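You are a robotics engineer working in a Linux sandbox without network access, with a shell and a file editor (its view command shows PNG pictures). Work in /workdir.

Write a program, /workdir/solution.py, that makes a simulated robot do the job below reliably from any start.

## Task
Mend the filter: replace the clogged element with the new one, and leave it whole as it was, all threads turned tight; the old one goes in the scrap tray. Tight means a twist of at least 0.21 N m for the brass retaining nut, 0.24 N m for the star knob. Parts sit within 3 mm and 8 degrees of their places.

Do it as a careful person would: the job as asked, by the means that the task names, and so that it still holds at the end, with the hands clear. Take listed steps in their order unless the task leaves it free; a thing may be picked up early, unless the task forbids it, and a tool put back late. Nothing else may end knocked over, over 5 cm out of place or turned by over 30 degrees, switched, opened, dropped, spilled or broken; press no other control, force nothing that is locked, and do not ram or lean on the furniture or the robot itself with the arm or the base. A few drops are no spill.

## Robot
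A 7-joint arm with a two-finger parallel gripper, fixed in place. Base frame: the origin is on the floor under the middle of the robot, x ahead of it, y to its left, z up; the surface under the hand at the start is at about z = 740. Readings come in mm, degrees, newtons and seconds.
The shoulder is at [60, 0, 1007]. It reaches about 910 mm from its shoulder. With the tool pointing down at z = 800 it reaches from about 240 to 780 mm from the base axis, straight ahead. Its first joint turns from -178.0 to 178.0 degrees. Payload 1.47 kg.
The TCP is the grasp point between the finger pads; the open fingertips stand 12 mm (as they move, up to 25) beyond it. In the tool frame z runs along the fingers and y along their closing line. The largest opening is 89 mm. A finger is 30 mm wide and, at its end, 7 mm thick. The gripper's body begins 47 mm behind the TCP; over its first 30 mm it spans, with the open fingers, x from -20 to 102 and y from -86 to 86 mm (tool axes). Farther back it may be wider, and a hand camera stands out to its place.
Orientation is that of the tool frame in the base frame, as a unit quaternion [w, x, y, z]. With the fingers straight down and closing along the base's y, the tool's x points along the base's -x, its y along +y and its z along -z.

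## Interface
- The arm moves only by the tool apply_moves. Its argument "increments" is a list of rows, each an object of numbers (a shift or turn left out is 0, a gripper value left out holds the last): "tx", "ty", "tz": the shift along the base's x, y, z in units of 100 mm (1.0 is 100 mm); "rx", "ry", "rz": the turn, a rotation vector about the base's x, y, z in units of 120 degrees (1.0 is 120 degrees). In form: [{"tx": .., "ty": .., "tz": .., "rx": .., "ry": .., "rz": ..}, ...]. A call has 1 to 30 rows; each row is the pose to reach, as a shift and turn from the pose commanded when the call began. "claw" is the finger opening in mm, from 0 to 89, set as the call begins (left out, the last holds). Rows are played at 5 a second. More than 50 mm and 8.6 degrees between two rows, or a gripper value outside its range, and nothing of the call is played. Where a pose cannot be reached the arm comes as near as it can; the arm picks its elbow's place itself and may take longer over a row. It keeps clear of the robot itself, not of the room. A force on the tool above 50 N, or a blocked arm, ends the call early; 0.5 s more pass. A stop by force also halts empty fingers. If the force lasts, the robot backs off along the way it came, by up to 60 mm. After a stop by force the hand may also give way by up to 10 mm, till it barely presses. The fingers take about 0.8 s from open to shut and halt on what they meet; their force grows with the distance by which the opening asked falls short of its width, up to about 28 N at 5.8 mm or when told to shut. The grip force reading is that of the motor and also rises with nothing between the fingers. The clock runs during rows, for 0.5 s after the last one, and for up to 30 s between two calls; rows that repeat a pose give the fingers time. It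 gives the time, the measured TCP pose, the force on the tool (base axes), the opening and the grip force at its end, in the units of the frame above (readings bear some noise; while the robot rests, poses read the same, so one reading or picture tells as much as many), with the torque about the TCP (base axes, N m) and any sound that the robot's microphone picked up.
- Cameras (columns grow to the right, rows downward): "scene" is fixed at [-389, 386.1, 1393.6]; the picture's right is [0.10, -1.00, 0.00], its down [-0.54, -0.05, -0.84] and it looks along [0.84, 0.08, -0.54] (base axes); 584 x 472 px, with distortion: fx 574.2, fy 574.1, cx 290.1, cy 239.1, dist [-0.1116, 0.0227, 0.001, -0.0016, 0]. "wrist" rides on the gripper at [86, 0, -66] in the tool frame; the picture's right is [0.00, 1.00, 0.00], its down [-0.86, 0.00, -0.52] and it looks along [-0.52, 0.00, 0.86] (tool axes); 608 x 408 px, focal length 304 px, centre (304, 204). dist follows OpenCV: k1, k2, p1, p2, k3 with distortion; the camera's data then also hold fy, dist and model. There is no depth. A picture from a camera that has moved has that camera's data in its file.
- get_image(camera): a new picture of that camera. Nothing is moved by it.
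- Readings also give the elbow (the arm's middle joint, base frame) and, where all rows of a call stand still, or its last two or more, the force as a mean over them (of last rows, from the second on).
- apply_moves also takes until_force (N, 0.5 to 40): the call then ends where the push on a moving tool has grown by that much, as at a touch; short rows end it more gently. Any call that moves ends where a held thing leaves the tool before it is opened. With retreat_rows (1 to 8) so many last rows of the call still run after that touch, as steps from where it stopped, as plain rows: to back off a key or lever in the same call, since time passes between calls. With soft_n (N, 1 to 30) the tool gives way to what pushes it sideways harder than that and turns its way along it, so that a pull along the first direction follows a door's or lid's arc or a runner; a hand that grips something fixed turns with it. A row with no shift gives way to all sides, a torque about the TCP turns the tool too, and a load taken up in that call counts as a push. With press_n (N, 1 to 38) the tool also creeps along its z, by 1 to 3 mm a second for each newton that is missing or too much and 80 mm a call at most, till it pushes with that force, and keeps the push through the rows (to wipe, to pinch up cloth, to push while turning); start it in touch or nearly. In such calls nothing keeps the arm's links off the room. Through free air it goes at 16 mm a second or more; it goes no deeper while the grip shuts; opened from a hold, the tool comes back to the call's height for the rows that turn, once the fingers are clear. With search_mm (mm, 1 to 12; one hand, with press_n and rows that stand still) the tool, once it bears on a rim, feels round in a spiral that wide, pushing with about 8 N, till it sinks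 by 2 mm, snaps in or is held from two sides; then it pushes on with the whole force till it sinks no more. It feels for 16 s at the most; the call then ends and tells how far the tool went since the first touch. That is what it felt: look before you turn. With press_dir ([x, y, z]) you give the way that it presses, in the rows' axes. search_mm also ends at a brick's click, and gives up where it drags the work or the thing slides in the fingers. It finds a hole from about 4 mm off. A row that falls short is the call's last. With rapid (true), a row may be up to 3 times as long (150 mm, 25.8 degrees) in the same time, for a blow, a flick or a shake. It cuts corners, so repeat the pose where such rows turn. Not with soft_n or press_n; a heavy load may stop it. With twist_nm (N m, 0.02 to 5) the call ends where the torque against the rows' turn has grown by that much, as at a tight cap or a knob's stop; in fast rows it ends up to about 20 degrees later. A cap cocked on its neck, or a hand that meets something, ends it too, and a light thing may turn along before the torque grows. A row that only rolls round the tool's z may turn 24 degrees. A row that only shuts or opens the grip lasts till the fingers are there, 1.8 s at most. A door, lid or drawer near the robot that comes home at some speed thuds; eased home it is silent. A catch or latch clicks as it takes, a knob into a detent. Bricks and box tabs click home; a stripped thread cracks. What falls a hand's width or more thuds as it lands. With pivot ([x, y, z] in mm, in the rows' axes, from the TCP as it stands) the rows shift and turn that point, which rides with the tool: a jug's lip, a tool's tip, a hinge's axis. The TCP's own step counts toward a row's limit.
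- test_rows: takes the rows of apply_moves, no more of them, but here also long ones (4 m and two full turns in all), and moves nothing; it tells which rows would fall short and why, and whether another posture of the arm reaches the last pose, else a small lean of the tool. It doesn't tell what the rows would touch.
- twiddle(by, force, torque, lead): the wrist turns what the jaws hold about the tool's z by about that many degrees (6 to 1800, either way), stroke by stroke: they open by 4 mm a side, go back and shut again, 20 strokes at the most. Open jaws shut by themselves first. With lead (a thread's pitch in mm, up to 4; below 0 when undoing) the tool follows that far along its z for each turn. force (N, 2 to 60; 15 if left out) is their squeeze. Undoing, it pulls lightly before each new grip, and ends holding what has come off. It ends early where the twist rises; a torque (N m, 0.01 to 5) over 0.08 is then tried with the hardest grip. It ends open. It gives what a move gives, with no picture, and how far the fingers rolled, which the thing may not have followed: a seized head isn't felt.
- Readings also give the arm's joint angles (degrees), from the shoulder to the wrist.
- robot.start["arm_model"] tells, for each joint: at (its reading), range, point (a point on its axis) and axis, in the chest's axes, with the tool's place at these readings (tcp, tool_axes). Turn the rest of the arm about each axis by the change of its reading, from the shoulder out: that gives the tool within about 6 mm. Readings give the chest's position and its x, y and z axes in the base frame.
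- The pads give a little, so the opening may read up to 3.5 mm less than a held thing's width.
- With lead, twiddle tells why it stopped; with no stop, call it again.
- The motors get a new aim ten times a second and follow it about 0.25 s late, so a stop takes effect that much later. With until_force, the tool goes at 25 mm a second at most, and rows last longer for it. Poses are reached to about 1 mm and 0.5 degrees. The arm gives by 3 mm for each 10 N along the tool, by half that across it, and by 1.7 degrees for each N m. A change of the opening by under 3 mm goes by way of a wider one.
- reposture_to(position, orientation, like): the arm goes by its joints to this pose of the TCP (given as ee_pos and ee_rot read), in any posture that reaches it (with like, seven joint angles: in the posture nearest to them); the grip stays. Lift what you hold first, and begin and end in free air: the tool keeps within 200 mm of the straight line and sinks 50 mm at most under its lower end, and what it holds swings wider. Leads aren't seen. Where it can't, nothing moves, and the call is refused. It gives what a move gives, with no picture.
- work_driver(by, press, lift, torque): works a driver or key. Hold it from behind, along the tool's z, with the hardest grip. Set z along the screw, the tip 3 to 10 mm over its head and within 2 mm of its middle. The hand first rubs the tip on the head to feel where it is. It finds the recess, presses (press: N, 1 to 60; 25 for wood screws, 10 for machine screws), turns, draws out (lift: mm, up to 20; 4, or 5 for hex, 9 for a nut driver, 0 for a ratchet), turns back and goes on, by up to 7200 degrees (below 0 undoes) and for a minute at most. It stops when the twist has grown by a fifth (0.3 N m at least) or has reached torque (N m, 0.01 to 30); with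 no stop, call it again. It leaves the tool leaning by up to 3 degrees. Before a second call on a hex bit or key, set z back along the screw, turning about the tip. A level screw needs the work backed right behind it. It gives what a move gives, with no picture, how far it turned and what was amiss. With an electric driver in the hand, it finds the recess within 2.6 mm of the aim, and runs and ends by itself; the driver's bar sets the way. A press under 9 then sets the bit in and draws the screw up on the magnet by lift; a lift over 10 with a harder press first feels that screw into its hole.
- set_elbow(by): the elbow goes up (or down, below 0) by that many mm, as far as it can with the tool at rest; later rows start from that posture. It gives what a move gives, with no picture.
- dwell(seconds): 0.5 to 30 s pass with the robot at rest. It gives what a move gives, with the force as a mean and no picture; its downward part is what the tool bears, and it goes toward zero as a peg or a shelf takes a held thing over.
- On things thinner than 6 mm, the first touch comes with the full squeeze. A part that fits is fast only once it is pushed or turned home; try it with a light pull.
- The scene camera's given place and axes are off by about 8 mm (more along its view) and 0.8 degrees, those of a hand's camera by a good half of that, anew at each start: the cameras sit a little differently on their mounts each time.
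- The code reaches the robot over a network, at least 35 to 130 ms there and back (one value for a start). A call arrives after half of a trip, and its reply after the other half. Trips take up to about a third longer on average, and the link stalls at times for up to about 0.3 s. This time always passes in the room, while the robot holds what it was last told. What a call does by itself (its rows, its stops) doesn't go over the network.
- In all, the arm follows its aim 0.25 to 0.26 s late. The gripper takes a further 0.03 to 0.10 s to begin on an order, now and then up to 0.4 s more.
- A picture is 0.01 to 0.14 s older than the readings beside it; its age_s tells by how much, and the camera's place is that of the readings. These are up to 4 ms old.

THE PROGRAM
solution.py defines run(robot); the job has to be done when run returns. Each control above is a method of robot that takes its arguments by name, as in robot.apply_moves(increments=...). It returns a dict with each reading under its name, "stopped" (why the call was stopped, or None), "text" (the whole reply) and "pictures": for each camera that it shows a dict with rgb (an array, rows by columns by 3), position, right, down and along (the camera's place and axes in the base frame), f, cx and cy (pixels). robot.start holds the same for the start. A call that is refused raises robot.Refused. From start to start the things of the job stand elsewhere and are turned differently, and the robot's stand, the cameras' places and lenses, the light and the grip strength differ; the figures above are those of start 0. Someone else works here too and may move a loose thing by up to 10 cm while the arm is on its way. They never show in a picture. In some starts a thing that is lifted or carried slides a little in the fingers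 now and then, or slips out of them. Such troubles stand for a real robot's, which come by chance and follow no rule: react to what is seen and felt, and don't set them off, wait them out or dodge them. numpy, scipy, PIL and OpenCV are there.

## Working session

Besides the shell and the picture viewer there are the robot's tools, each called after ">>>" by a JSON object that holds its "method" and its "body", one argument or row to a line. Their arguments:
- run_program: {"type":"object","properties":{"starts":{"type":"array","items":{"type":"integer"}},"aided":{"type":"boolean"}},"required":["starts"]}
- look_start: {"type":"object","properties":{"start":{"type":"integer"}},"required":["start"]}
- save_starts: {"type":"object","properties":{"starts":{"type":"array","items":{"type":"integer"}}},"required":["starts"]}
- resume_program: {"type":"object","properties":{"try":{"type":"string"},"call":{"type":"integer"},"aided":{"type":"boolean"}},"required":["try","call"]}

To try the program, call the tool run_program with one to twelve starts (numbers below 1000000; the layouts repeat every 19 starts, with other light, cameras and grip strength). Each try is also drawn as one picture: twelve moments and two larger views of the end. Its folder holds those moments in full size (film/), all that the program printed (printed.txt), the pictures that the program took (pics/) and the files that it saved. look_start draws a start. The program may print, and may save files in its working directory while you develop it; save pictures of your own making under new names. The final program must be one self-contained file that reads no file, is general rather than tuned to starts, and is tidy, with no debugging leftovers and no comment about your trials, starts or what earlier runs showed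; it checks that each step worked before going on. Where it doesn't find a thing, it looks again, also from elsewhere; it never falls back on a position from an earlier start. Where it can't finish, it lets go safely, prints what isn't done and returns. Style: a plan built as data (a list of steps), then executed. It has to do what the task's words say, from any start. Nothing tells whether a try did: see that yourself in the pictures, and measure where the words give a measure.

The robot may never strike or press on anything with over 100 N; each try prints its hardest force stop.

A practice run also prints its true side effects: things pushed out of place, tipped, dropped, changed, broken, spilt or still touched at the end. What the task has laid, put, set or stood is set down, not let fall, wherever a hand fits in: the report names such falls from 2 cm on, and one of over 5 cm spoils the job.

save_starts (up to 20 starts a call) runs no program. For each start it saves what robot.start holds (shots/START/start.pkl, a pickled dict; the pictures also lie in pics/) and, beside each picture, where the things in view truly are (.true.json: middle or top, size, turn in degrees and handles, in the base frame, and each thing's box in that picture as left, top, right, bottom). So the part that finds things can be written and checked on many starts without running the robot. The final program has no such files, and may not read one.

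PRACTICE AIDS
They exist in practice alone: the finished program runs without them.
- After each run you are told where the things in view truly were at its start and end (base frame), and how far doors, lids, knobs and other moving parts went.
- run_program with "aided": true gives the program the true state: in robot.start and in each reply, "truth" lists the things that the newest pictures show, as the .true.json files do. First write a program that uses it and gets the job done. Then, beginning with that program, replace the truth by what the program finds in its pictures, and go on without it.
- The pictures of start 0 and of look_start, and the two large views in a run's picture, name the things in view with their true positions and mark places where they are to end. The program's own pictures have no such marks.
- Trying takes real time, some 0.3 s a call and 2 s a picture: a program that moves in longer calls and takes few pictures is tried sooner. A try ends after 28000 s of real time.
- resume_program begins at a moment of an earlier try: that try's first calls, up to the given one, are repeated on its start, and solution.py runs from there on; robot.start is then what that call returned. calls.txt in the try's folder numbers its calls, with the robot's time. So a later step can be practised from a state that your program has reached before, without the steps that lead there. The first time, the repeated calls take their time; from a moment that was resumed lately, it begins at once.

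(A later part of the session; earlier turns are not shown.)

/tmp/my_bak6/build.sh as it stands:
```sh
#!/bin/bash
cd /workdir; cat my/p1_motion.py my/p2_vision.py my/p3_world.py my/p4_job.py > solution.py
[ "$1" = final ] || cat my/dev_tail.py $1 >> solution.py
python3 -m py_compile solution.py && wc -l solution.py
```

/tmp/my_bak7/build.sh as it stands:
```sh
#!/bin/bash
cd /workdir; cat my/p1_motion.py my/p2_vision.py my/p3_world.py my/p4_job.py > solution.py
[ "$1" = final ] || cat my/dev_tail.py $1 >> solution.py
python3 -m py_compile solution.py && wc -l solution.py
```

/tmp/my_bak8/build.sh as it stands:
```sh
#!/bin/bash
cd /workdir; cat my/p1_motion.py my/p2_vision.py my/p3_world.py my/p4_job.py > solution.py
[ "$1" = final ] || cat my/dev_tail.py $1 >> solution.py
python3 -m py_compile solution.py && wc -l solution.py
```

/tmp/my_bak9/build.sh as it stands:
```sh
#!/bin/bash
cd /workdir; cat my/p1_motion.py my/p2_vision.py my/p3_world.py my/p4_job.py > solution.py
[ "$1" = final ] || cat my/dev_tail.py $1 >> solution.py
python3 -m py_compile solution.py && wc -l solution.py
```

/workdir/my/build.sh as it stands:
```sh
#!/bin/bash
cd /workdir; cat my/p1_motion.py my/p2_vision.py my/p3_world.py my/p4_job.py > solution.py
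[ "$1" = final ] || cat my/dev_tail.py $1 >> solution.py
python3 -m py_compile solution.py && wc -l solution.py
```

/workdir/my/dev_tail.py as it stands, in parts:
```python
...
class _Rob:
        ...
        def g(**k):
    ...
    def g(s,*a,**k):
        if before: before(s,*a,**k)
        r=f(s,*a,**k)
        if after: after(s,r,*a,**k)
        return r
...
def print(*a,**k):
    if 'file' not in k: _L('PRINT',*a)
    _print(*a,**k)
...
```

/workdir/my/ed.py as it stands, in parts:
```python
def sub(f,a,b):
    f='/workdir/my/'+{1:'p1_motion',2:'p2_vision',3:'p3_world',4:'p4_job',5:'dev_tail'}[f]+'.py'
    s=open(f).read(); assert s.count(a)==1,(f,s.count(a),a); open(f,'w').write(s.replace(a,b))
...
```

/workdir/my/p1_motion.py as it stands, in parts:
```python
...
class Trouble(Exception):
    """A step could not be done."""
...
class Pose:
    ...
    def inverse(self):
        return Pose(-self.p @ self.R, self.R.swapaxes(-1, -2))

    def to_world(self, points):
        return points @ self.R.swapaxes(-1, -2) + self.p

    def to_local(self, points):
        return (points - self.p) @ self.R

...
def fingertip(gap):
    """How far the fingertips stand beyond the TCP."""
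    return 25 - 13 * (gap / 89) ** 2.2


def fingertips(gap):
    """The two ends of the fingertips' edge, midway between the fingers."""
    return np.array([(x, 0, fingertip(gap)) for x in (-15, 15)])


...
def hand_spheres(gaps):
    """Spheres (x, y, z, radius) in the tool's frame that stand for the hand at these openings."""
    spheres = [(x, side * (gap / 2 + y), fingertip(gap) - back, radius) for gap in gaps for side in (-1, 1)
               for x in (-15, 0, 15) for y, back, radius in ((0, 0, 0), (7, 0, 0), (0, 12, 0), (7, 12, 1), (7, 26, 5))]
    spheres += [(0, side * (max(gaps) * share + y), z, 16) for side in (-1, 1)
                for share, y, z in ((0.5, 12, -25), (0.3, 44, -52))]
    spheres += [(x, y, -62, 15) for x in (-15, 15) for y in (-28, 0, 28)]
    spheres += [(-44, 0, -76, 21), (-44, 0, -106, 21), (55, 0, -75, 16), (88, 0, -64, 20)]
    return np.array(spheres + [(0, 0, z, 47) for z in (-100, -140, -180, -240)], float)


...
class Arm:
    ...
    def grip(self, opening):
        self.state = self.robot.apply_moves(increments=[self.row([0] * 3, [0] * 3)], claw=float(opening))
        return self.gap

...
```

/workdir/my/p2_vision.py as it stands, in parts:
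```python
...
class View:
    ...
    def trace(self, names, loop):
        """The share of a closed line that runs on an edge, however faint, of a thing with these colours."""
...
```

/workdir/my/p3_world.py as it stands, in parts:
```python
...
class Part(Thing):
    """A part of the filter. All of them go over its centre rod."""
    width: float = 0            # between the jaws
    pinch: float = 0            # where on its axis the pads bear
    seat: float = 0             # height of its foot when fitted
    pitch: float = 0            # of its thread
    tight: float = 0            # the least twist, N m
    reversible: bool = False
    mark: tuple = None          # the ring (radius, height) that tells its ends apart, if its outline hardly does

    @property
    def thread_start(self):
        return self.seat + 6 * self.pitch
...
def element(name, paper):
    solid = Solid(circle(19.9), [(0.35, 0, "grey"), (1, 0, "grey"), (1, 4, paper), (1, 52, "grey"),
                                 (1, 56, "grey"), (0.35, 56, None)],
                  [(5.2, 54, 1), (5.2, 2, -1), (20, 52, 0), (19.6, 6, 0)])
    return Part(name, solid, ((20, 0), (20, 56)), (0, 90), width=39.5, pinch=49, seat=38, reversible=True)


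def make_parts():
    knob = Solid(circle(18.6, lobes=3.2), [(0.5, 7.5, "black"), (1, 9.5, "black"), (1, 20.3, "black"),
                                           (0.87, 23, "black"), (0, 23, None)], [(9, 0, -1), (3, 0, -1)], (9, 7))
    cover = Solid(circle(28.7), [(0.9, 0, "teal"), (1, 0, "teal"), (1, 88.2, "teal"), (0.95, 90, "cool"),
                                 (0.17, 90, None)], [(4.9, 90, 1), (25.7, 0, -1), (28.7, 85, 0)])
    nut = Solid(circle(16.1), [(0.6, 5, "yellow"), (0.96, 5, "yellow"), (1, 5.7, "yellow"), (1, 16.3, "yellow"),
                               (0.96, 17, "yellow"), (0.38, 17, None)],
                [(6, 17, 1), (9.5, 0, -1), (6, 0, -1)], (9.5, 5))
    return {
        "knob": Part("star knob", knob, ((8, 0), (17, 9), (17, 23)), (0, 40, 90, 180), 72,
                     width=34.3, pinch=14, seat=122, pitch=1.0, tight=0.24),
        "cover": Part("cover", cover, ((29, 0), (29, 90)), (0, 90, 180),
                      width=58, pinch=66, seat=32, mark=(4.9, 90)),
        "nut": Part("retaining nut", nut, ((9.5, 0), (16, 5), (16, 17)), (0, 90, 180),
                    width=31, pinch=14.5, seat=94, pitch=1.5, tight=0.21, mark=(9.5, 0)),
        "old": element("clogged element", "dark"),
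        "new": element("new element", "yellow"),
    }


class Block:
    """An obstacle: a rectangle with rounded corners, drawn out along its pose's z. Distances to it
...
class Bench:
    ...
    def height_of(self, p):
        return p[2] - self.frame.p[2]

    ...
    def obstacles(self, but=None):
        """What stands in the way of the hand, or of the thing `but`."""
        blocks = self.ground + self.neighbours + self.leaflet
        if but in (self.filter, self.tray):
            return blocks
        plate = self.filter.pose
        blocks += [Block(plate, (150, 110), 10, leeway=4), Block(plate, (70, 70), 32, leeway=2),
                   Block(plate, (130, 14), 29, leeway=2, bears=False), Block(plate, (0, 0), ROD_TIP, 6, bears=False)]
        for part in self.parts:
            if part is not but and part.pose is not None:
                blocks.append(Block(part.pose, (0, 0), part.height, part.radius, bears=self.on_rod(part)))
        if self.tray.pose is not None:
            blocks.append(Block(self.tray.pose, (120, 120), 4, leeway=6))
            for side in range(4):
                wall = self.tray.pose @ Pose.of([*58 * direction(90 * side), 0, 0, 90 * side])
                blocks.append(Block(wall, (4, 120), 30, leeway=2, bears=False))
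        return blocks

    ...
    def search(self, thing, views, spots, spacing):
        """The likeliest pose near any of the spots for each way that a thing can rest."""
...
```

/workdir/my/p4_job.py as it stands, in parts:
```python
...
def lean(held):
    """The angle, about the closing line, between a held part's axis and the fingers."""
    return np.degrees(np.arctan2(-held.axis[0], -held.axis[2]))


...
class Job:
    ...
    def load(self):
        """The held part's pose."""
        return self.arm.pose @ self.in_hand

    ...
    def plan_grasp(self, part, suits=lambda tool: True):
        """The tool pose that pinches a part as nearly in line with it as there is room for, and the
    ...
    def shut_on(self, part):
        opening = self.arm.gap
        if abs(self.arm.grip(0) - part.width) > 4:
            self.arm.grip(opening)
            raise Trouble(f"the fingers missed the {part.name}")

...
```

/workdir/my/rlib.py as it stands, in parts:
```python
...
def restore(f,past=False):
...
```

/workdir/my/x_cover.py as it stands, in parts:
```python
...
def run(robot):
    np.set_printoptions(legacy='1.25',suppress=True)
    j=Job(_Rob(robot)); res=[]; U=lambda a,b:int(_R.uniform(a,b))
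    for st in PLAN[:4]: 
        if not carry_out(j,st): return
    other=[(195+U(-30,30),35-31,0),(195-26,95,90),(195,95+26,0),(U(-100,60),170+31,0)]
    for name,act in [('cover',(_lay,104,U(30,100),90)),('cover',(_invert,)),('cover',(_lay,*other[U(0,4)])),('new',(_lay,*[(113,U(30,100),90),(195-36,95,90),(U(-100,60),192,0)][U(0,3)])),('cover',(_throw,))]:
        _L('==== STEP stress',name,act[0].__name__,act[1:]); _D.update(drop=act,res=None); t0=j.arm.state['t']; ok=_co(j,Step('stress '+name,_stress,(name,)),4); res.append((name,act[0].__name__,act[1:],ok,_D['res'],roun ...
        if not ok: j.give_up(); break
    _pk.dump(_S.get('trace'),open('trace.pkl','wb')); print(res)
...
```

View /workdir/my/v.png

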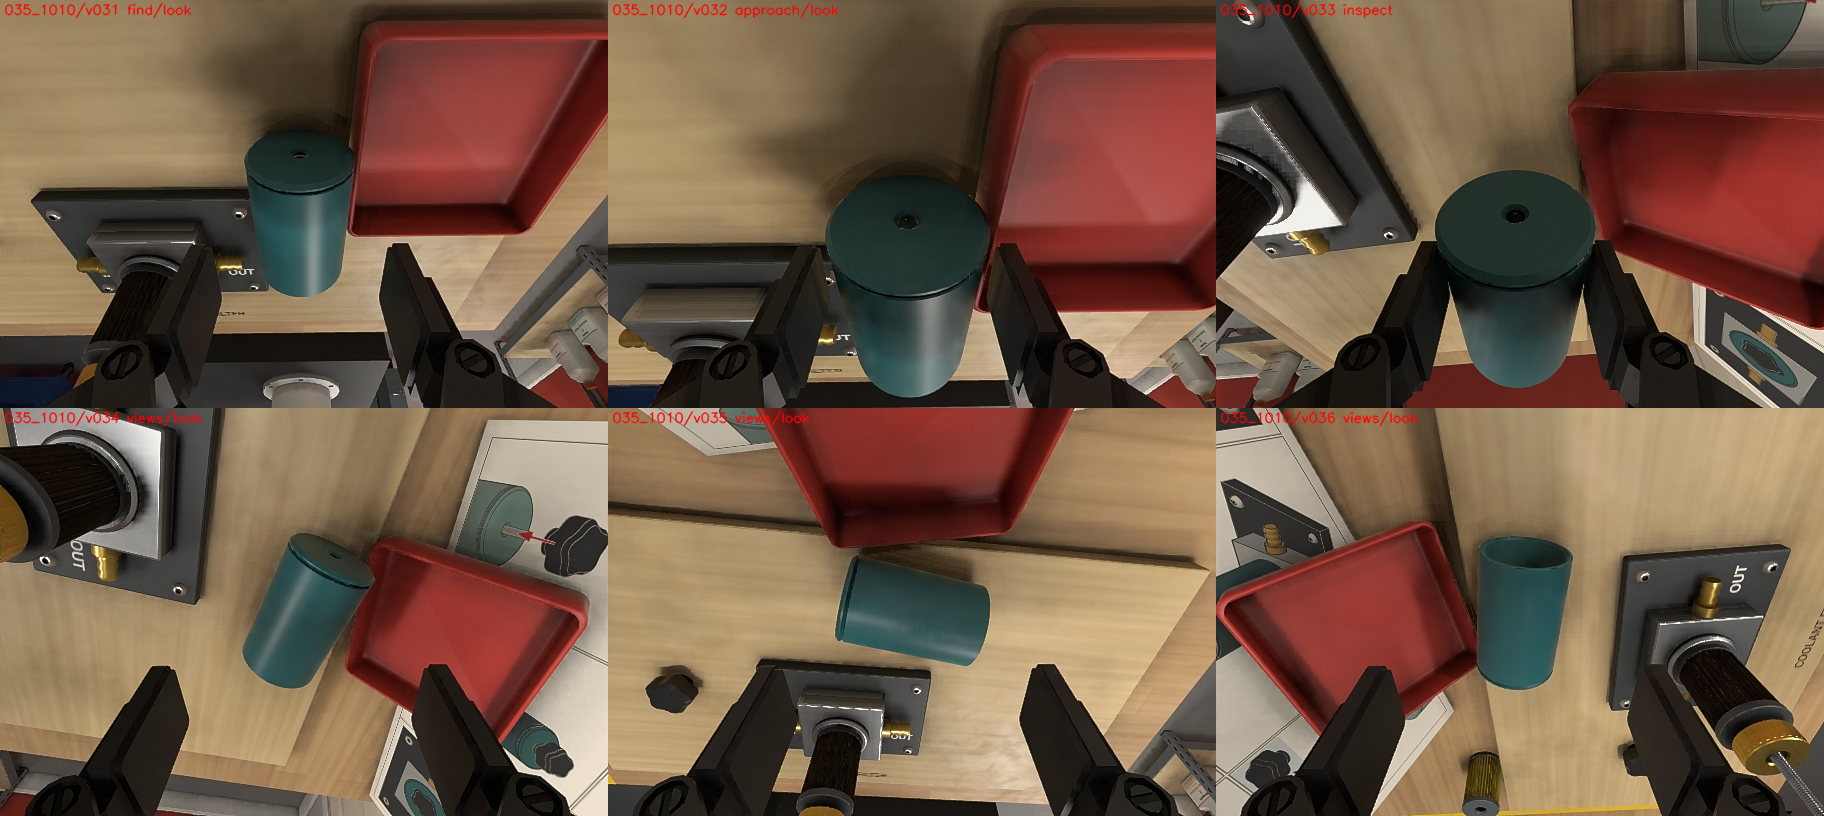

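```bash
cd /workdir; python3 - <<'E'
import pickle
tr=pickle.load(open('/workdir/runs/035_start1010/trace.pkl','rb'))
for r in tr:
    if 278<r[0]<302: print(r[0],r[1],r[2],'F',r[4],'T',r[5],'gap',r[6],'grip',r[7],r[9] and r[9][:30])
E
cat my/t41.py; cat my/rlib.py; grep -n "" runs/035_start1010/printed.txt | head -30
```

```text
280.8 {} [526.8, -4.8, 869.2] F [-0.3, -0.7, -1.4] T [0.02, 0.01, 0.01] gap 66.0 grip 0.0 None
282.1 {} [524.0, -4.3, 854.0] F [-0.2, 0.0, 0.0] T [0.02, -0.03, -0.02] gap 66.0 grip 0.1 None
284.9 {'until_force': 5} [517.3, -4.7, 809.3] F [0.4, 0.0, 0.2] T [0.02, 0.0, 0.02] gap 66.0 grip 0.1 None
290.9 {'claw': 0.0} [517.2, -4.5, 810.4] F [-0.8, 0.8, 3.7] T [0.0, 0.03, -0.14] gap 59.1 grip 28.0 None
292.4 {'until_force': 12} [516.7, -5.0, 835.1] F [-0.2, -0.1, -3.0] T [0.08, 0.01, 0.0] gap 59.1 grip 27.9 None
296.2 {} [573.1, 71.3, 855.0] F [-0.8, -0.4, 0.3] T [0.02, 0.03, -0.01] gap 56.6 grip 28.2 None
299.0 {'until_force': 3} [572.9, 73.7, 821.5] F [0.2, 0.2, 0.6] T [0.02, -0.05, 0.02] gap 56.6 grip 27.9 None
300.9 {'until_force': 3} [574.4, 73.4, 812.6] F [-0.1, 0.1, 0.8] T [-0.07, 0.03, 0.02] gap 56.6 grip 27.6 stopped in row 7: the force on
301.9 {'claw': 72.0} [574.5, 73.4, 812.6] F [0.4, -0.2, -0.5] T [0.0, 0.01, -0.03] gap 71.5 grip 0.1 None
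exec(open('my/rlib.py').read())
class A: gap=50
j,v,d=restore('runs/034_start1013/v027.pkl'); j.arm=A(); p=j.parts['cover']; print(p.tilt,j.bench.frame.to_local(p.centre),j.bench.frame.to_local(j.bench.tray.pose.p))
t=time.time(); g,o=j.plan_grasp(p); print(g and (j.bench.frame.to_local(g.p),lean(g.inverse()@p.pose),o),time.time()-t)
for short in range(4,14): 
    tool=j.pinching(p,p.pose,heading(p.pose.axis),0,0,short); print(short,j.clearance([tool],[58,66],p,False).round(1),j.bench.height_of(tool.to_world(fingertips(58))[0]).round(1))
import pickle,json,time,sys,glob,re
for f in ('p1_motion','p2_vision','p3_world','p4_job'): exec(open(f"{__import__('os').environ.get('SRC','/workdir/my')}/{f}.py").read())
_t=open('/workdir/my/tlib.py').read(); exec(_t[_t.index('np.set_print'):])
NAMES={'knob':'star knob','cover':'filter cover','nut':'brass retaining nut','old':'clogged element','new':'element','tray':'scrap tray','filter':'filter head'}
def restore(f,past=False):
    d=pickle.load(open(f,'rb')); j=Job.__new__(Job); U=lambda q:None if q is None else Pose(q[0].copy(),q[1].copy())
    j.parts=make_parts(); j.mount=U(d['mount']); j.bench=Bench(U(d['bench']),list(j.parts.values()))
    for k,p in j.parts.items(): p.pose=U(d['parts'][k])
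    j.bench.tray.pose=U(d['tray'])
    if d['leaflet']: j.bench.leaflet=[Block(U(d['leaflet']),(430,330),200,bears=False)]
    j.held=d['held'] and j.parts[d['held']]; j.in_hand=U(d['in_hand']); T=Pose(d['p'],d['R'])
    v=View(d,T@j.mount,T)
    v=v.without([T.to_world(q) for q in finger_hulls(d['gap'])])
    if d.get('filter'): j.bench.filter.pose=U(d['filter'])
    if j.held and past: v=v.without([j.held.corners(T@j.in_hand)])
    j.look=lambda:v; j.things=dict(j.parts,tray=j.bench.tray,filter=j.bench.filter)
    return j,v,d
def events(run,kind):
    for line in open(f'{run}/log.txt'):
        m=re.search(r' v(\d+) '+kind+r' (\w+)',line)
        if m: yield f'{run}/v{int(m[1]):03d}.pkl',m[2]
def label(im,t):
    cv2.putText(im,t,(4,16),0,.5,(0,0,255),1,cv2.LINE_AA); return im
1:stress cover: the cover slipped out of the fingers
2:stress cover: the cover slipped out of the fingers
3:stress new: the new element slipped out of the fingers
4:stress new: the new element does not get in line with the fingers
5:stress new: the new element does not get in line with the fingers
6:stress new: the new element does not get in line with the fingers
7:[('cover', '_lay', (104, 54, 90), True, 0, 171), ('cover', '_invert', (), True, 1, 244), ('cover', '_lay', (195, 121, 0), True, 0, 168), ('new', '_lay', (-31, 192, 0), False, None, 629)]
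```

```bash
cd /workdir; cat my/p2_vision.py
```

```text
# ---------------------------------------------------------------------------------------------
# Pictures, and fitting solids to them
# ---------------------------------------------------------------------------------------------

def ramp(x, zero, one):
    return np.clip((x - zero) / (one - zero), 0, 1)


def camera_pose(picture):
    axes = np.array([picture["right"], picture["down"], picture["along"]], float).T
    return Pose(np.array(picture["position"], float), Rotation.from_matrix(axes).as_matrix())


def lookup(image, pixels):
    """Interpolated values of an image at an array of pixels."""
    flat = np.clip(pixels, -10, 5000).astype(np.float32).reshape(-1, pixels.shape[-2], 2)
    values = cv2.remap(image, flat, None, cv2.INTER_LINEAR)
    return values.reshape(pixels.shape[:-1] + image.shape[2:])


class View:
    """A picture with its camera's pose. Colours are judged against the wood that it shows."""

    def __init__(self, picture, camera, tool=None):
        self.camera, self.tool = camera, tool
        self.focal = np.array([picture["f"], picture.get("fy", picture["f"])])
        self.centre = np.array([picture["cx"], picture["cy"]])
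        self.distortion = picture.get("dist", (0, 0))[:2]
        r, g, b = cv2.split(np.log(cv2.GaussianBlur(picture["rgb"].astype(np.float32), (0, 0), 0.7) + 10))
        light, warm, green = (r + g + b) / 3, r - b, g - r
        wood = (light > np.median(light) - 0.2) & (abs(warm - 0.48) < 0.25) & (abs(green + 0.17) < 0.13)
        if wood.mean() < 0.01:
            wood = light >= np.median(light)
        light, warm, green = (x - np.median(x[wood]) for x in (light, warm, green))
        self.tone = np.dstack([light, 1.5 * warm, 1.5 * green])
        cool = ramp(warm, -0.12, -0.24)
        neutral = cool * ramp(green, 0.33, 0.24)
        glare = ramp(light, 0.12, 0.25) * ramp(warm + 2 * green, 0.05, 0.18)
        self.colours = {
            "wood": ramp(abs(warm), 0.28, 0.16) * ramp(abs(green), 0.2, 0.12),
            "grey": neutral * ramp(light, 0.15, -0.15),
            "paper": neutral * ramp(light, -0.45, -0.2),
            "cool": cool,
            "teal": ramp(green + 0.38 * warm, 0.035, 0.09) * ramp(green, 0.08, 0.16),
            "yellow": np.maximum(ramp(warm, 0.15, 0.32) * ramp(green, -0.4, -0.28), glare),
            "red": ramp(green, -0.3, -0.45),
            "dark": ramp(light, -0.5, -0.9) * ramp(warm, 0.5, 0.35) * ramp(abs(green + 0.12), 0.45, 0.34),
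        }
        self.colours["black"] = self.colour(["grey", "dark"])
        self.clear = np.zeros_like(light)
        self.clear[3:-3, 3:-3] = 1

    def pixels(self, points):
        """Project points given in the camera's frame."""
        flat = points[..., :2] / np.maximum(points[..., 2:], 1)
        k1, k2 = self.distortion
        if k1:
            r2 = np.minimum((flat ** 2).sum(-1, keepdims=True), 1)
            flat = flat * (1 + k1 * r2 + k2 * r2 ** 2)
        return flat * self.focal + self.centre

    def without(self, bodies):
        """This view, less what is hidden by the convex bodies with these corners."""
        view = copy(self)
        view.clear = self.clear.copy()
        for points in bodies:
            corners = self.pixels(self.camera.to_local(points)).round().astype(np.int32)
            cv2.fillConvexPoly(view.clear, cv2.convexHull(corners), 0)
        return view

    def colour(self, names):
        return np.max([self.colours[name] for name in set(names)], axis=0)

    def share(self, names, points):
        """For each row of points: the share that is in sight and has one of these colours."""
        return lookup(self.colour(names) * self.clear, self.pixels(self.camera.to_local(points))).mean(-1)

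    def contrast(self, own, pixels, across):
        """How strong an edge of a thing with the colour map `own` is at the pixels."""
        a, b = pixels - across, pixels + across
        step = np.linalg.norm(lookup(self.tone, a) - lookup(self.tone, b), axis=-1)
        return step * np.maximum(lookup(own, a), lookup(own, b))

    def trace(self, names, loop):
        """The share of a closed line that runs on an edge, however faint, of a thing with these colours."""
        own, pixels = self.colour(names), self.pixels(self.camera.to_local(loop))
        along = unit(np.roll(pixels, -1, 0) - np.roll(pixels, 1, 0))
        across = along[:, ::-1] * [1, -1]
        on = np.max([self.contrast(own, pixels + d * across, across) for d in np.arange(-1.5, 1.6, 0.5)], axis=0)
        return ramp(on / (self.contrast(own, pixels, along) + 0.02), 1, 3).mean()


def circle(radius, n=40, lobes=0.0):
    angle = np.arange(n) * 2 * np.pi / n
    return (radius - lobes * (1 + np.cos(5 * angle)) / 2)[:, None] * np.c_[np.cos(angle), np.sin(angle)]


def rectangle(length, width, n=12):
    corners = np.array([[1, -1], [1, 1], [-1, 1], [-1, -1], [1, -1]]) * [length / 2, width / 2]
    return np.concatenate([np.linspace(a, b, n, endpoint=False) for a, b in zip(corners, corners[1:])])


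def samples(outline, profile):
    """Points on the faces (with area vectors and colours) and on the edges (with their direction and
    the normals left and right) of a body. `profile` lists, from foot to top, the scale of the
    outline, its height and the colour of the band that starts there."""
    levels, bands = [], []
    for (s0, z0, colour), (s1, z1, _) in zip(profile, profile[1:]):
        n = max(1, round(abs(z1 - z0) / 12))
        levels += list(np.linspace((s0, z0), (s1, z1), n, endpoint=False))
        bands += [colour] * n
    grid = np.array([np.c_[outline * s, np.full(len(outline), z)] for s, z in levels + [profile[-1][:2]]])
    around = np.roll(grid, -1, 1) - grid
    middles = grid + around / 2
    areas = np.cross((around[1:] + around[:-1]) / 2, np.diff(middles, axis=0))
    edges = [(middles[1:-1], around[1:-1], areas[:-1], areas[1:]),
             ((grid[1:] + grid[:-1]) / 2, np.diff(grid, axis=0), np.roll(areas, 1, 1), areas)]
    edges = np.concatenate([np.stack(e, -2).reshape(-1, 4, 3) for e in edges])
    edges = edges[np.linalg.norm(unit(edges[:, 2]) - unit(edges[:, 3]), axis=1) > 0.01]
    faces = (middles[1:] + middles[:-1]) / 2
    return faces.reshape(-1, 3), areas.reshape(-1, 3), np.repeat(bands, len(outline)), edges


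class Solid:
    """A nearly convex body, perhaps on a narrower round `hub` (radius, length).

    `rings` are further visible circles: radius, height, and the way that they face (1 up, -1 down,
    0 outward). Only those edges count that have one of its colours, or else the `backdrop`, on one side.
    """

    def __init__(self, outline, profile, rings=(), hub=None, backdrop=None):
        _, self.shoulder, colour = profile[0]
        self.girth = np.linalg.norm(outline, axis=1).mean()
        pieces = [samples(outline, profile)]
        if hub:
            pieces.append(samples(circle(hub[0], 20), [(0.5, 0, colour), (1, 0, colour), (1, hub[1], None)]))
        self.faces, self.areas, self.colours, edges = map(np.concatenate, zip(*pieces))
        self.border = [backdrop] if backdrop else self.colours
        for radius, z, way in rings:
            n = int(np.clip(2 * radius, 16, 40))
            ring = np.c_[circle(radius, n), np.full(n, z)]
            along = np.cross(UP, ring) * 2 * np.pi / n
            normal = np.tile(way * UP, (n, 1)) if way else ring * [1, 1, 0]
            edges = np.concatenate([edges, np.stack([ring, along, normal, 0 * ring], 1)])
        self.points, self.along, self.left, self.right = edges.swapaxes(0, 1)

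    def exposed(self, points, eye):
        """For eyes of shape (..., 1, 3): which of the points are not on the hub behind the body."""
        exposed = np.ones(eye.shape[:-2] + (len(points),), bool)
        hub = points[:, 2] < self.shoulder
        rays = eye - points[hub]
        crossing = points[hub] + rays * (self.shoulder - points[hub, 2:]) / np.maximum(rays[..., 2:], 1e-6)
        exposed[..., hub] = np.linalg.norm(crossing[..., :2], axis=-1) > self.girth
        return exposed

    def contour(self, view, relative):
        """For poses in the camera's frame: the visible edges' numbers, pixels, normals and lengths."""
        eye = relative.inverse().p.reshape(relative.R.shape[:-2] + (1, 3))
        left, right = (eye[..., 0, :] @ n.T > (self.points * n).sum(1) for n in (self.left, self.right))
        seen = (left != right) & self.exposed(self.points, eye)
        which = np.argsort(~seen, axis=-1, kind="stable")[..., :seen.sum(-1).max()]
        pixels = view.pixels(relative.to_world(self.points[which]))
        along = view.pixels(relative.to_world(self.points[which] + 0.1 * self.along[which])) - pixels
        lengths = 10 * np.linalg.norm(along, axis=-1) * np.take_along_axis(seen, which, -1)
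        return which, pixels, unit(along[..., ::-1] * [1, -1]), lengths

    def match(self, view, poses, slack):
        """For many poses: how well the picture shows this body there (0 to 1), give or take
        `slack`. A body that is mostly out of sight matches badly."""
        relative = view.camera.inverse() @ poses
        _, pixels, normals, lengths = self.contour(view, relative)
        width = np.maximum(1.2, (1 + slack) * view.focal[0] / np.linalg.norm(relative.p, axis=-1, keepdims=True))
        contrast = view.contrast(view.colour(self.border), pixels, normals * width)
        lengths = lengths * lookup(view.clear, pixels)
        edge = (lengths * np.tanh(contrast / 0.45)).sum(1) / (lengths.sum(1) + 5)
        pixels = view.pixels(relative.to_world(self.faces))
        eye = relative.inverse().p
        areas = np.maximum(eye[:, 0] @ self.areas.T - (self.faces * self.areas).sum(1), 0)
        areas *= self.exposed(self.faces, eye)
        open_areas = areas * lookup(view.clear, pixels)
        fill = 1.0
        for colour in set(self.colours):
            band = open_areas * (self.colours == colour)
            right = (band * lookup(view.colours[colour], pixels)).sum(1) / (band.sum(1) + 1e-6)
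            fill *= (0.05 + 0.95 * right) ** (band.sum(1) / (open_areas.sum(1) + 1e-6))
        return edge * fill * ramp(open_areas.sum(1) / (areas.sum(1) + 1e-6), 0, 0.5)

    def sharpness(self, view, pose):
        """The share of the contour at this pose that lies on a crisp edge running the same way."""
        _, pixels, normals, lengths = self.contour(view, view.camera.inverse() @ pose)
        if len(pixels) == 0:
            return 0.0
        own, offsets = view.colour(self.border), np.arange(-3, 3.1, 0.5)
        across = view.contrast(own, pixels[:, None] + offsets[:, None] * normals[:, None], normals[:, None])
        along = view.contrast(own, pixels, normals[:, ::-1] * [1, -1])
        on, beside = across[:, abs(offsets) < 0.6].max(1), across[:, abs(offsets) > 1.4].mean(1)
        lengths = lengths * lookup(view.clear, pixels)
        return lengths @ (ramp(on / (beside + 0.03), 1, 2) * ramp(on / (along + 0.02), 1, 3)) / (lengths.sum() + 5)


def best_of(finds):
    """The (score, pose) pair with the highest score."""
    return max(finds, key=lambda find: find[0], default=(0, None))


def climb(score, seeds, spread, rounds=5, keep=10, brood=25):
    """Random search for the best row of numbers, starting from the best seeds. `score` takes rows
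    and a coarseness that falls from 1 as the search narrows. Returns that row and its score."""
    random = np.random.default_rng(0)
    rows = np.array(seeds, float)
    for i in range(rounds + 1):
        coarseness = 0.65 ** i
        values = np.concatenate([score(rows[k:k + 400], coarseness) for k in range(0, len(rows), 400)])
        best = rows[np.argsort(-values)[:keep]]
        young = np.repeat(best, brood, 0)
        rows = np.concatenate([best, young + random.normal(size=young.shape) * spread * coarseness])
    return best[0], values.max()


def fit_edges(solids, views, relative, spread, reaches=(4, 3, 2)):
    """Lay the solids' contours on the pictures' edges. `relative(x, view)` gives the solids' pose in
    a camera's frame; x is expected within `spread` of zero. Returns x and the share that fits."""
    x, spread = np.zeros(len(spread)), np.array(spread, float)
    for reach in reaches:
        offsets = np.arange(-reach, reach + 0.01, 0.2)
        marks = []
        for view in views:
            for solid in solids:
                which, pixels, normals, lengths = solid.contour(view, relative(x, view))
                if len(which) == 0:
                    continue
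                lines = pixels[:, None] + offsets[:, None] * normals[:, None]
                contrast = view.contrast(view.colour(solid.border), lines, normals[:, None])
                peak = (contrast * (1 - 0.3 * (offsets / reach) ** 2)).argmax(1)
                weight = np.minimum(lengths / 4, 1) * lookup(view.clear, lines).min(1)
                trust = ramp(contrast.max(1), 0.04, 0.3) * (abs(offsets[peak]) < reach - 0.1)
                marks.append((view, solid.points[which], lines[np.arange(len(peak)), peak], normals, weight, trust))

        def misses(y):
            return np.concatenate([((view.pixels(relative(y, view).to_world(points)) - edge) * normals).sum(1)
                                   for view, points, edge, normals, _, _ in marks])

        weight, trust = (np.concatenate([mark[i] for mark in marks]) for i in (4, 5))
        for _ in range(4):
            miss = misses(x)
            slopes = np.array([misses(x + 0.01 * step) - miss for step in np.diag(spread)]).T / 0.01
            w = weight * trust / (1 + (miss / (0.3 * reach)) ** 2)
            x -= spread * np.linalg.solve(slopes.T * w @ slopes + np.eye(len(x)), slopes.T * w @ miss + x / spread)
    return x, (weight * (trust > 0.1) * (abs(misses(x)) < 1.2)).sum() / (weight.sum() + 1e-6)
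```

```bash
cd /workdir; python3 - <<'E'
import glob,re,collections,numpy as np
G=collections.defaultdict(list)
for f in glob.glob('runs/0[23]*/log.txt'):
    for l in open(f):
        m=re.search(r'inspect (\w+) .* gap ([\d.]+)',l)
        if m: G[m[1]].append(float(m[2]))
        m=re.search(r'stroke (\w+) .* gap ([\d.]+)',l)
        if m: G['s_'+m[1]].append(float(m[2]))
for k,v in G.items(): print(k,len(v),np.percentile(v,[0,0.5,2,25,50,75,98,99.5,100]).round(1))
E
for r in 035_start1013 035_start1016 035_start2004; do echo $r; grep -n -B6 -A1 "does not sit well" runs/$r/log.txt | sed 's/array//; s/  */ /g' | cut -c1-210 | head -24; grep -n "STEP stress\|sit well" runs/$r/log.txt | cut -c1-120; done
```

```text
s_knob 803 [33.6 33.7 33.7 34.  34.1 34.3 34.6 34.7 34.9]
knob 532 [33.7 33.8 33.8 34.1 34.3 34.6 36.8 36.9 37.7]
cover 207 [56.5 56.5 56.6 57.4 57.8 58.  58.2 58.3 58.3]
s_nut 711 [30.5 30.6 30.7 31.3 31.6 31.9 32.2 32.3 32.4]
nut 639 [30.5 30.5 30.5 30.8 31.3 31.7 32.2 32.3 32.4]
old 48 [39.4 39.4 39.5 39.9 40.  40.1 40.2 40.3 40.3]
new 334 [38.  38.1 38.2 38.4 38.7 39.5 40.1 40.3 40.3]
035_start1013
95-[243 t479] v57 guess3 cover 0.91 [(0.13, 0), (0.91, 90), (0.16, 180), (0.91, 90), (0.77, 90), ('odds', 1.12), ('odds', 0.83)] err [ 0.4 -0.4 1.3] tilt 90.0/90 [153. -45. 29.]
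96-[243 t479] grasp cover [339.7 293.6 794.3] wrist -94 lean 30 play 18
97-[247 t491] v58 recognise cover True (0.88, 90) err [ 0.9 -0.3 1.3] tilt 90.0/90 [108. -49. 29.] 
98-[247 t491] grasp cover [340.1 293.6 794.3] wrist -94 lean 30 play 18
99-[250 t495] v59 recognise cover True (0.94, 90) err [ 0.4 -0.5 1.3] tilt 90.0/90 [107.9 -49.9 29. ] 
100-[252 t499] rest [ 75. 108. 0.] 60 0
101:[254 t504] PRINT stress cover: the cover does not sit well in the fingers
102-[256 t511] rest [ 75. 108. 0.] 60 0
46:[121 t225] ==== STEP stress cover _lay (104, 91, 90)
69:[163 t296] ==== STEP stress cover _invert ()
101:[254 t504] PRINT stress cover: the cover does not sit well in the fingers
118:[291 t576] ==== STEP stress cover _lay (195, 121, 0)
159:[388 t758] ==== STEP stress new _lay (159, 95, 90)
035_start1016
67-[160 t290] CALL apply_moves {'until_force': 3} [403.0, 546.8, 838.5] F [0.0, -1.6, -0.8] T 0.01 gap 58.0 | stopped in row 6: the force on the tool changed by as much as was asked; the commanded pose now lies
68-[163 t294] v36 recognise cover True (0.82, 0) err [ 0.3 -0.1 0.5] tilt 0.0/0 [ 49.2 130.7 0. ] 
69-[163 t294] ==== STEP stress cover _invert ()
70-[163 t294] grasp cover [392.6 552.9 793.6] wrist 91 lean 125 play 18
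71-[165 t301] grasp cover [392.6 552.9 793.6] wrist 91 lean 125 play 18
72-[170 t309] rest [150. -46. 0.] 60 90
73:[172 t315] PRINT stress cover: the cover does not sit well in the fingers
74-[174 t320] rest [150. -46. 0.] 60 90
46:[121 t222] ==== STEP stress cover _lay (104, 76, 90)
69:[163 t294] ==== STEP stress cover _invert ()
73:[172 t315] PRINT stress cover: the cover does not sit well in the fingers
109:[256 t489] ==== STEP stress cover _lay (195, 121, 0)
148:[347 t661] ==== STEP stress new _lay (113, 56, 90)
035_start2004
67-[160 t302] CALL apply_moves {'until_force': 3} [403.6, 545.8, 863.3] F [-0.9, -0.6, 0.4] T 0.01 gap 57.8 | stopped in row 6: the force on the tool changed by as much as was asked; the commanded pose now lies
68-[163 t307] v36 recognise cover True (0.72, 0) err [-0.2 0.3 -1.2] tilt 0.0/0 [ 51.9 131.1 0. ] 
69-[163 t307] ==== STEP stress cover _invert ()
70-[163 t307] grasp cover [395.1 550.4 791.8] wrist 91 lean 125 play 18
71-[165 t315] grasp cover [395.1 550.4 791.8] wrist 91 lean 125 play 18
72-[170 t322] rest [150. -46. 0.] 60 90
73:[172 t328] PRINT stress cover: the cover does not sit well in the fingers
74-[174 t334] rest [150. -46. 0.] 60 90
46:[121 t232] ==== STEP stress cover _lay (104, 88, 90)
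69:[163 t307] ==== STEP stress cover _invert ()
73:[172 t328] PRINT stress cover: the cover does not sit well in the fingers
108:[254 t510] ==== STEP stress cover _lay (194, 4, 0)
147:[348 t697] ==== STEP stress new _lay (159, 95, 90)
```

```bash
cd /workdir; cp -r my /tmp/my_bak10; cat my/ed.py; cat > /tmp/e1.py <<'E'
exec(open('/workdir/my/ed.py').read())
sub(1,'''    spheres += [(0, side * (max(gaps) * share + y), z, 16) for side in (-1, 1)''','''    spheres += [(x, side * (gap / 2 + 3.5), fingertip(gap) - 3.5, 3.5) for gap in gaps for side in (-1, 1)
                for x in (-11.5, -4, 4, 11.5)]
    spheres += [(0, side * (max(gaps) * share + y), z, 16) for side in (-1, 1)''')
sub(3,'Block(wall, (4, 120), 30, leeway=2','Block(wall, (4, 120), 31, leeway=2')
sub(3,'''    width: float = 0            # between the jaws
''','''    width: float = 0            # between the jaws
    widest: float = 0           # any wider, and they pinch something else as well
''')
sub(3,'''(0, 90), width=39.5, pinch=49, seat=38, reversible=True)''','''(0, 90), width=39.5, widest=41, pinch=49, seat=38, reversible=True)''')
sub(3,'width=34.3, pinch=14,','width=34.3, widest=38.5, pinch=14,')
sub(3,'width=58, pinch=66,','width=58, widest=58.8, pinch=66,')
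sub(3,'width=31, pinch=14.5,','width=31, widest=33.5, pinch=14.5,')
sub(4,'''        if abs(self.arm.grip(0) - part.width) > 4:
            self.arm.grip(opening)
            raise Trouble(f"the fingers missed the {part.name}")''','''        if not part.width - 4 < self.arm.grip(0) < part.widest:
            self.arm.grip(opening)
            raise Trouble(f"the fingers have no clean hold of the {part.name}")''')
E
python3 /tmp/e1.py; cat > my/t42.py <<'E'
exec(open('my/rlib.py').read())
class A: gap=50
import sys
for f in sys.argv[1:]:
    j,v,d=restore(f'runs/{f}.pkl'); j.arm=A(); p=j.parts['cover']
    if p.pose is None: print(f,'no pose'); continue
    t=time.time(); g,o=j.plan_grasp(p); print(f,round(p.tilt),j.bench.frame.to_local(p.centre).round(),g and (j.bench.frame.to_local(g.p).round(1),round(lean(g.inverse()@p.pose)),o,[j.bench.height_of(q).round(1) for q in g.to_world(fingertips(58))]),round(time.time()-t,1))
E
grep -n "grasp cover" runs/035_start2010/log.txt | head -8; grep -n "v3[0-3] " runs/035_start2010/log.txt | cut -c1-150; python3 my/t42.py 035_start1010/v031 034_start1013/v027 035_start2010/v031
```

```text
def sub(f,a,b):
    f='/workdir/my/'+{1:'p1_motion',2:'p2_vision',3:'p3_world',4:'p4_job',5:'dev_tail'}[f]+'.py'
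    s=open(f).read(); assert s.count(a)==1,(f,s.count(a),a); open(f,'w').write(s.replace(a,b))
def between(f,a,b,new):
    f='/workdir/my/'+{1:'p1_motion',2:'p2_vision',3:'p3_world',4:'p4_job',5:'dev_tail'}[f]+'.py'
    s=open(f).read(); assert s.count(a)==1,(f,s.count(a),a); i=s.index(a); k=s.index(b,i+1) if b else len(s); open(f,'w').write(s[:i]+new+s[k:])
37:[106 t202] grasp cover [439.9 250.1 870.2] wrist -57 lean 0 play 18
39:[109 t210] grasp cover [439.6 250.5 870.2] wrist -57 lean 0 play 18
47:[121 t235] grasp cover [551.7 292.1 831.9] wrist -76 lean -40 play 18
49:[124 t240] grasp cover [551.3 291.8 831.9] wrist -76 lean -40 play 18
55:[147 t286] grasp cover [506.5 145.1 809.8] wrist 17 lean -80 play 8
57:[150 t296] grasp cover [506.6 145.1 809.8] wrist 18 lean -80 play 8
64:[169 t334] grasp cover [368.5 492.  794.2] wrist 93 lean 30 play 18
66:[172 t344] grasp cover [368.5 492.4 794.2] wrist 93 lean 30 play 18
54:[147 t286] v30 guess3 cover 0.78 [(0.1, 0), (0.78, 90), (0.11, 180), (0.78, 90), (0.71, 90), ('odds', 1.02), ('odds', 1.02)] err [ 0.5 -0.1  1.2] t
56:[150 t296] v31 recognise cover True (0.88, 90) err [ 0.6 -0.   1.2] tilt 90.0/90 [105.5  -0.6  29. ] 
58:[153 t300] v32 recognise cover True (0.77, 90) err [ 0.5 -0.1  1.2] tilt 90.0/90 [105.7  -0.7  29. ] 
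60:[158 t313] v33 inspect cover 0.85 was (array([-62.3,  -0. ,  35.3]), -80.2) now [-62.1  -0.1  35.3] -80.3 err [-0.3 -0.3  1. ] tilt 90.0/90 gap 56.
035_start1010/v031 90 [105.  54.  29.] (array([105.3,  72.3,  52. ]), -90, 66, [np.float64(32.1), np.float64(32.1)]) 0.6
034_start1013/v027 90 [101.  55.  29.] (array([103.9,  35. ,  51.9]), 85, 66, [np.float64(30.7), np.float64(33.4)]) 0.4
035_start2010/v031 90 [105.  44.  29.] (array([105.4,  62.3,  52. ]), -90, 66, [np.float64(32.1), np.float64(32.1)]) 0.5
```

```bash
cd /workdir; python3 - <<'E'
s=open('my/x_cover.py').read()
a=s.index("    for name,act in [("); b=s.index("\n",a)
s=s[:a]+"    for name,act in [('cover',(_lay,104+U(-2,3),U(30,70),90)),('cover',(_lay,104+U(-2,3),U(40,100),90))]:"+s[b:]
open('my/x_chan.py','w').write(s)
E
my/build.sh my/x_chan.py
```

```text
1888 solution.py
```

>>> {"method": "run_program", "body": {
  "starts": [1010,2010,1013,1016,2004],
  "aided": true
}}

```text
start 1010: the program ran to its end; ended at 557 s after 299 calls; force stops 0; side effects: none; picture: runs/036_start1010/film.png
truly, at the start (base frame, mm): element middle [631.0, 286.0, 768.0], turned 134.0 degrees; filter cover middle [440.0, 100.0, 835.0], turned -90.0 degrees; star knob middle [440.0, 100.0, 891.0], turned -90.0 degrees; scrap tray top [535.0, -95.0, 762.0], turned -90.0 degrees; filter head middle [440.0, 100.0, 829.0], turned -90.0 degrees; filter kit board middle [460.0, 100.0, 749.0], turned -90.0 degrees
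truly, at the end (base frame, mm): element middle [631.0, 286.0, 768.0], turned 134.0 degrees; filter cover middle [571.0, 51.0, 803.0], turned 107.0 degrees; brass retaining nut middle [440.0, 100.0, 860.0], turned -90.0 degrees; star knob middle [459.0, 250.0, 769.0], turned 33.0 degrees; clogged element middle [440.0, 100.0, 824.0], turned -90.0 degrees; scrap tray top [535.0, -95.0, 762.0], turned -90.0 degrees; filter head middle [440.0, 100.0, 829.0], turned -90.0 degrees; filter kit board middle [460.0, 100.0, 749.0], turned -90.0 degrees; scrap tray middle [535.0, -95.0, 773.0], turned -90.0 degrees; filter leaflet middle [786.0, 3.0, 873.0], turned -78.0 degrees
stress cover: the cover slipped out of the fingers
stress cover: the cover slipped out of the fingers
[('cover', '_lay', (104, 30, 90), True, 0, 167), ('cover', '_lay', (103, 50, 90), True, 0, 162)]

start 2010: the program ran to its end; ended at 664 s after 331 calls; force stops 0; side effects: none; picture: runs/036_start2010/film.png
truly, at the start (base frame, mm): element middle [490.0, 386.0, 786.0], turned 99.0 degrees; filter cover middle [440.0, 250.0, 835.0], turned -90.0 degrees; star knob middle [440.0, 250.0, 891.0], turned -90.0 degrees; scrap tray top [535.0, 55.0, 762.0], turned -90.0 degrees; filter head middle [440.0, 250.0, 829.0], turned -90.0 degrees
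truly, at the end (base frame, mm): element middle [569.0, 358.0, 786.0], turned 102.0 degrees; filter cover middle [570.0, 225.0, 803.0], turned 58.0 degrees; brass retaining nut middle [440.0, 250.0, 860.0], turned -90.0 degrees; star knob middle [458.0, 399.0, 769.0], turned 46.0 degrees; clogged element middle [440.0, 250.0, 824.0], turned -90.0 degrees; scrap tray top [535.0, 54.0, 762.0], turned -90.0 degrees; filter head middle [440.0, 250.0, 829.0], turned -90.0 degrees; filter kit board middle [460.0, 250.0, 749.0], turned -90.0 degrees; scrap tray middle [535.0, 54.0, 773.0], turned -90.0 degrees; filter leaflet middle [821.0, 154.0, 873.0], turned -108.0 degrees; knurled collet nut middle [540.0, 630.0, 752.0], turned 90.0 degrees; knurled collet nut middle [606.0, 630.0, 752.0], turned 90.0 degrees
stress cover: the cover slipped out of the fingers
stress cover: the cover slipped out of the fingers
stress cover: the cover slipped out of the fingers
[('cover', '_lay', (103, 58, 90), True, 0, 186), ('cover', '_lay', (106, 42, 90), True, 1, 220)]

start 1013: the program ran to its end; ended at 370 s after 205 calls; force stops 0; side effects: none; picture: runs/036_start1013/film.png
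truly, at the start (base frame, mm): element middle [279.0, 569.0, 786.0], turned -94.0 degrees; filter cover middle [240.0, 453.0, 835.0], turned -45.0 degrees; star knob middle [240.0, 453.0, 891.0], turned -45.0 degrees; scrap tray top [445.0, 382.0, 762.0], turned -45.0 degrees; scrap tray middle [445.0, 382.0, 773.0], turned -45.0 degrees; filter head middle [240.0, 453.0, 829.0], turned -45.0 degrees; filter kit board middle [255.0, 467.0, 749.0], turned -45.0 degrees
truly, at the end (base frame, mm): element middle [279.0, 569.0, 786.0], turned -94.0 degrees; filter cover middle [369.0, 476.0, 803.0], turned -126.0 degrees; brass retaining nut middle [240.0, 452.0, 860.0], turned -45.0 degrees; star knob middle [148.0, 572.0, 769.0], turned 82.0 degrees; clogged element middle [240.0, 452.0, 824.0], turned -45.0 degrees; scrap tray top [445.0, 382.0, 762.0], turned -45.0 degrees; scrap tray middle [445.0, 382.0, 773.0], turned -45.0 degrees; filter head middle [240.0, 452.0, 829.0], turned -45.0 degrees; filter kit board middle [255.0, 467.0, 749.0], turned -45.0 degrees; filter leaflet middle [474.0, 716.0, 873.0], turned -26.0 degrees
[('cover', '_lay', (104, 37, 90), True, 0, 72), ('cover', '_lay', (106, 54, 90), True, 0, 71)]

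start 1016: the program ran to its end; ended at 415 s after 225 calls; force stops 0; side effects: none; picture: runs/036_start1016/film.png
truly, at the start (base frame, mm): element middle [253.0, 735.0, 786.0], turned -61.0 degrees; filter cover middle [276.0, 488.0, 835.0], turned -45.0 degrees; star knob middle [276.0, 488.0, 891.0], turned -45.0 degrees; scrap tray top [481.0, 417.0, 762.0], turned -45.0 degrees
truly, at the end (base frame, mm): element middle [253.0, 735.0, 786.0], turned -61.0 degrees; filter cover middle [386.0, 562.0, 803.0], turned -124.0 degrees; brass retaining nut middle [276.0, 488.0, 860.0], turned -45.0 degrees; star knob middle [183.0, 607.0, 769.0], turned 78.0 degrees; clogged element middle [276.0, 488.0, 824.0], turned -45.0 degrees; scrap tray top [481.0, 417.0, 762.0], turned -45.0 degrees; filter head middle [276.0, 488.0, 829.0], turned -45.0 degrees; filter kit board middle [290.0, 502.0, 749.0], turned -45.0 degrees; scrap tray middle [481.0, 417.0, 773.0], turned -45.0 degrees; filter leaflet middle [608.0, 704.0, 873.0], turned -43.0 degrees; knurled collet nut middle [171.0, 921.0, 752.0], turned 135.0 degrees
stress cover: the cover slipped out of the fingers
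[('cover', '_lay', (104, 68, 90), True, 0, 74), ('cover', '_lay', (103, 64, 90), True, 0, 116)]

start 2004: the program ran to its end; ended at 515 s after 262 calls; force stops 0; side effects: none; picture: runs/036_start2004/film.png
truly, at the start (base frame, mm): element middle [253.0, 735.0, 786.0], turned -61.0 degrees; filter cover middle [276.0, 488.0, 835.0], turned -45.0 degrees; star knob middle [276.0, 488.0, 891.0], turned -45.0 degrees; scrap tray top [481.0, 417.0, 762.0], turned -45.0 degrees; scrap tray middle [481.0, 417.0, 773.0], turned -45.0 degrees
truly, at the end (base frame, mm): element middle [253.0, 735.0, 786.0], turned -61.0 degrees; filter cover middle [384.0, 563.0, 803.0], turned 24.0 degrees; brass retaining nut middle [276.0, 488.0, 860.0], turned -45.0 degrees; star knob middle [183.0, 607.0, 769.0], turned 78.0 degrees; clogged element middle [276.0, 488.0, 824.0], turned -45.0 degrees; scrap tray top [481.0, 417.0, 762.0], turned -45.0 degrees; filter head middle [276.0, 488.0, 829.0], turned -45.0 degrees; filter kit board middle [290.0, 502.0, 749.0], turned -45.0 degrees; scrap tray middle [481.0, 417.0, 773.0], turned -45.0 degrees; filter leaflet middle [608.0, 704.0, 873.0], turned -43.0 degrees; knurled collet nut middle [171.0, 921.0, 752.0], turned 135.0 degrees
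stress cover: the cover does not sit well in the fingers
stress cover: the cover does not sit well in the fingers
[('cover', '_lay', (105, 61, 90), True, 0, 212), ('cover', '_lay', (106, 97, 90), True, 0, 73)]
```

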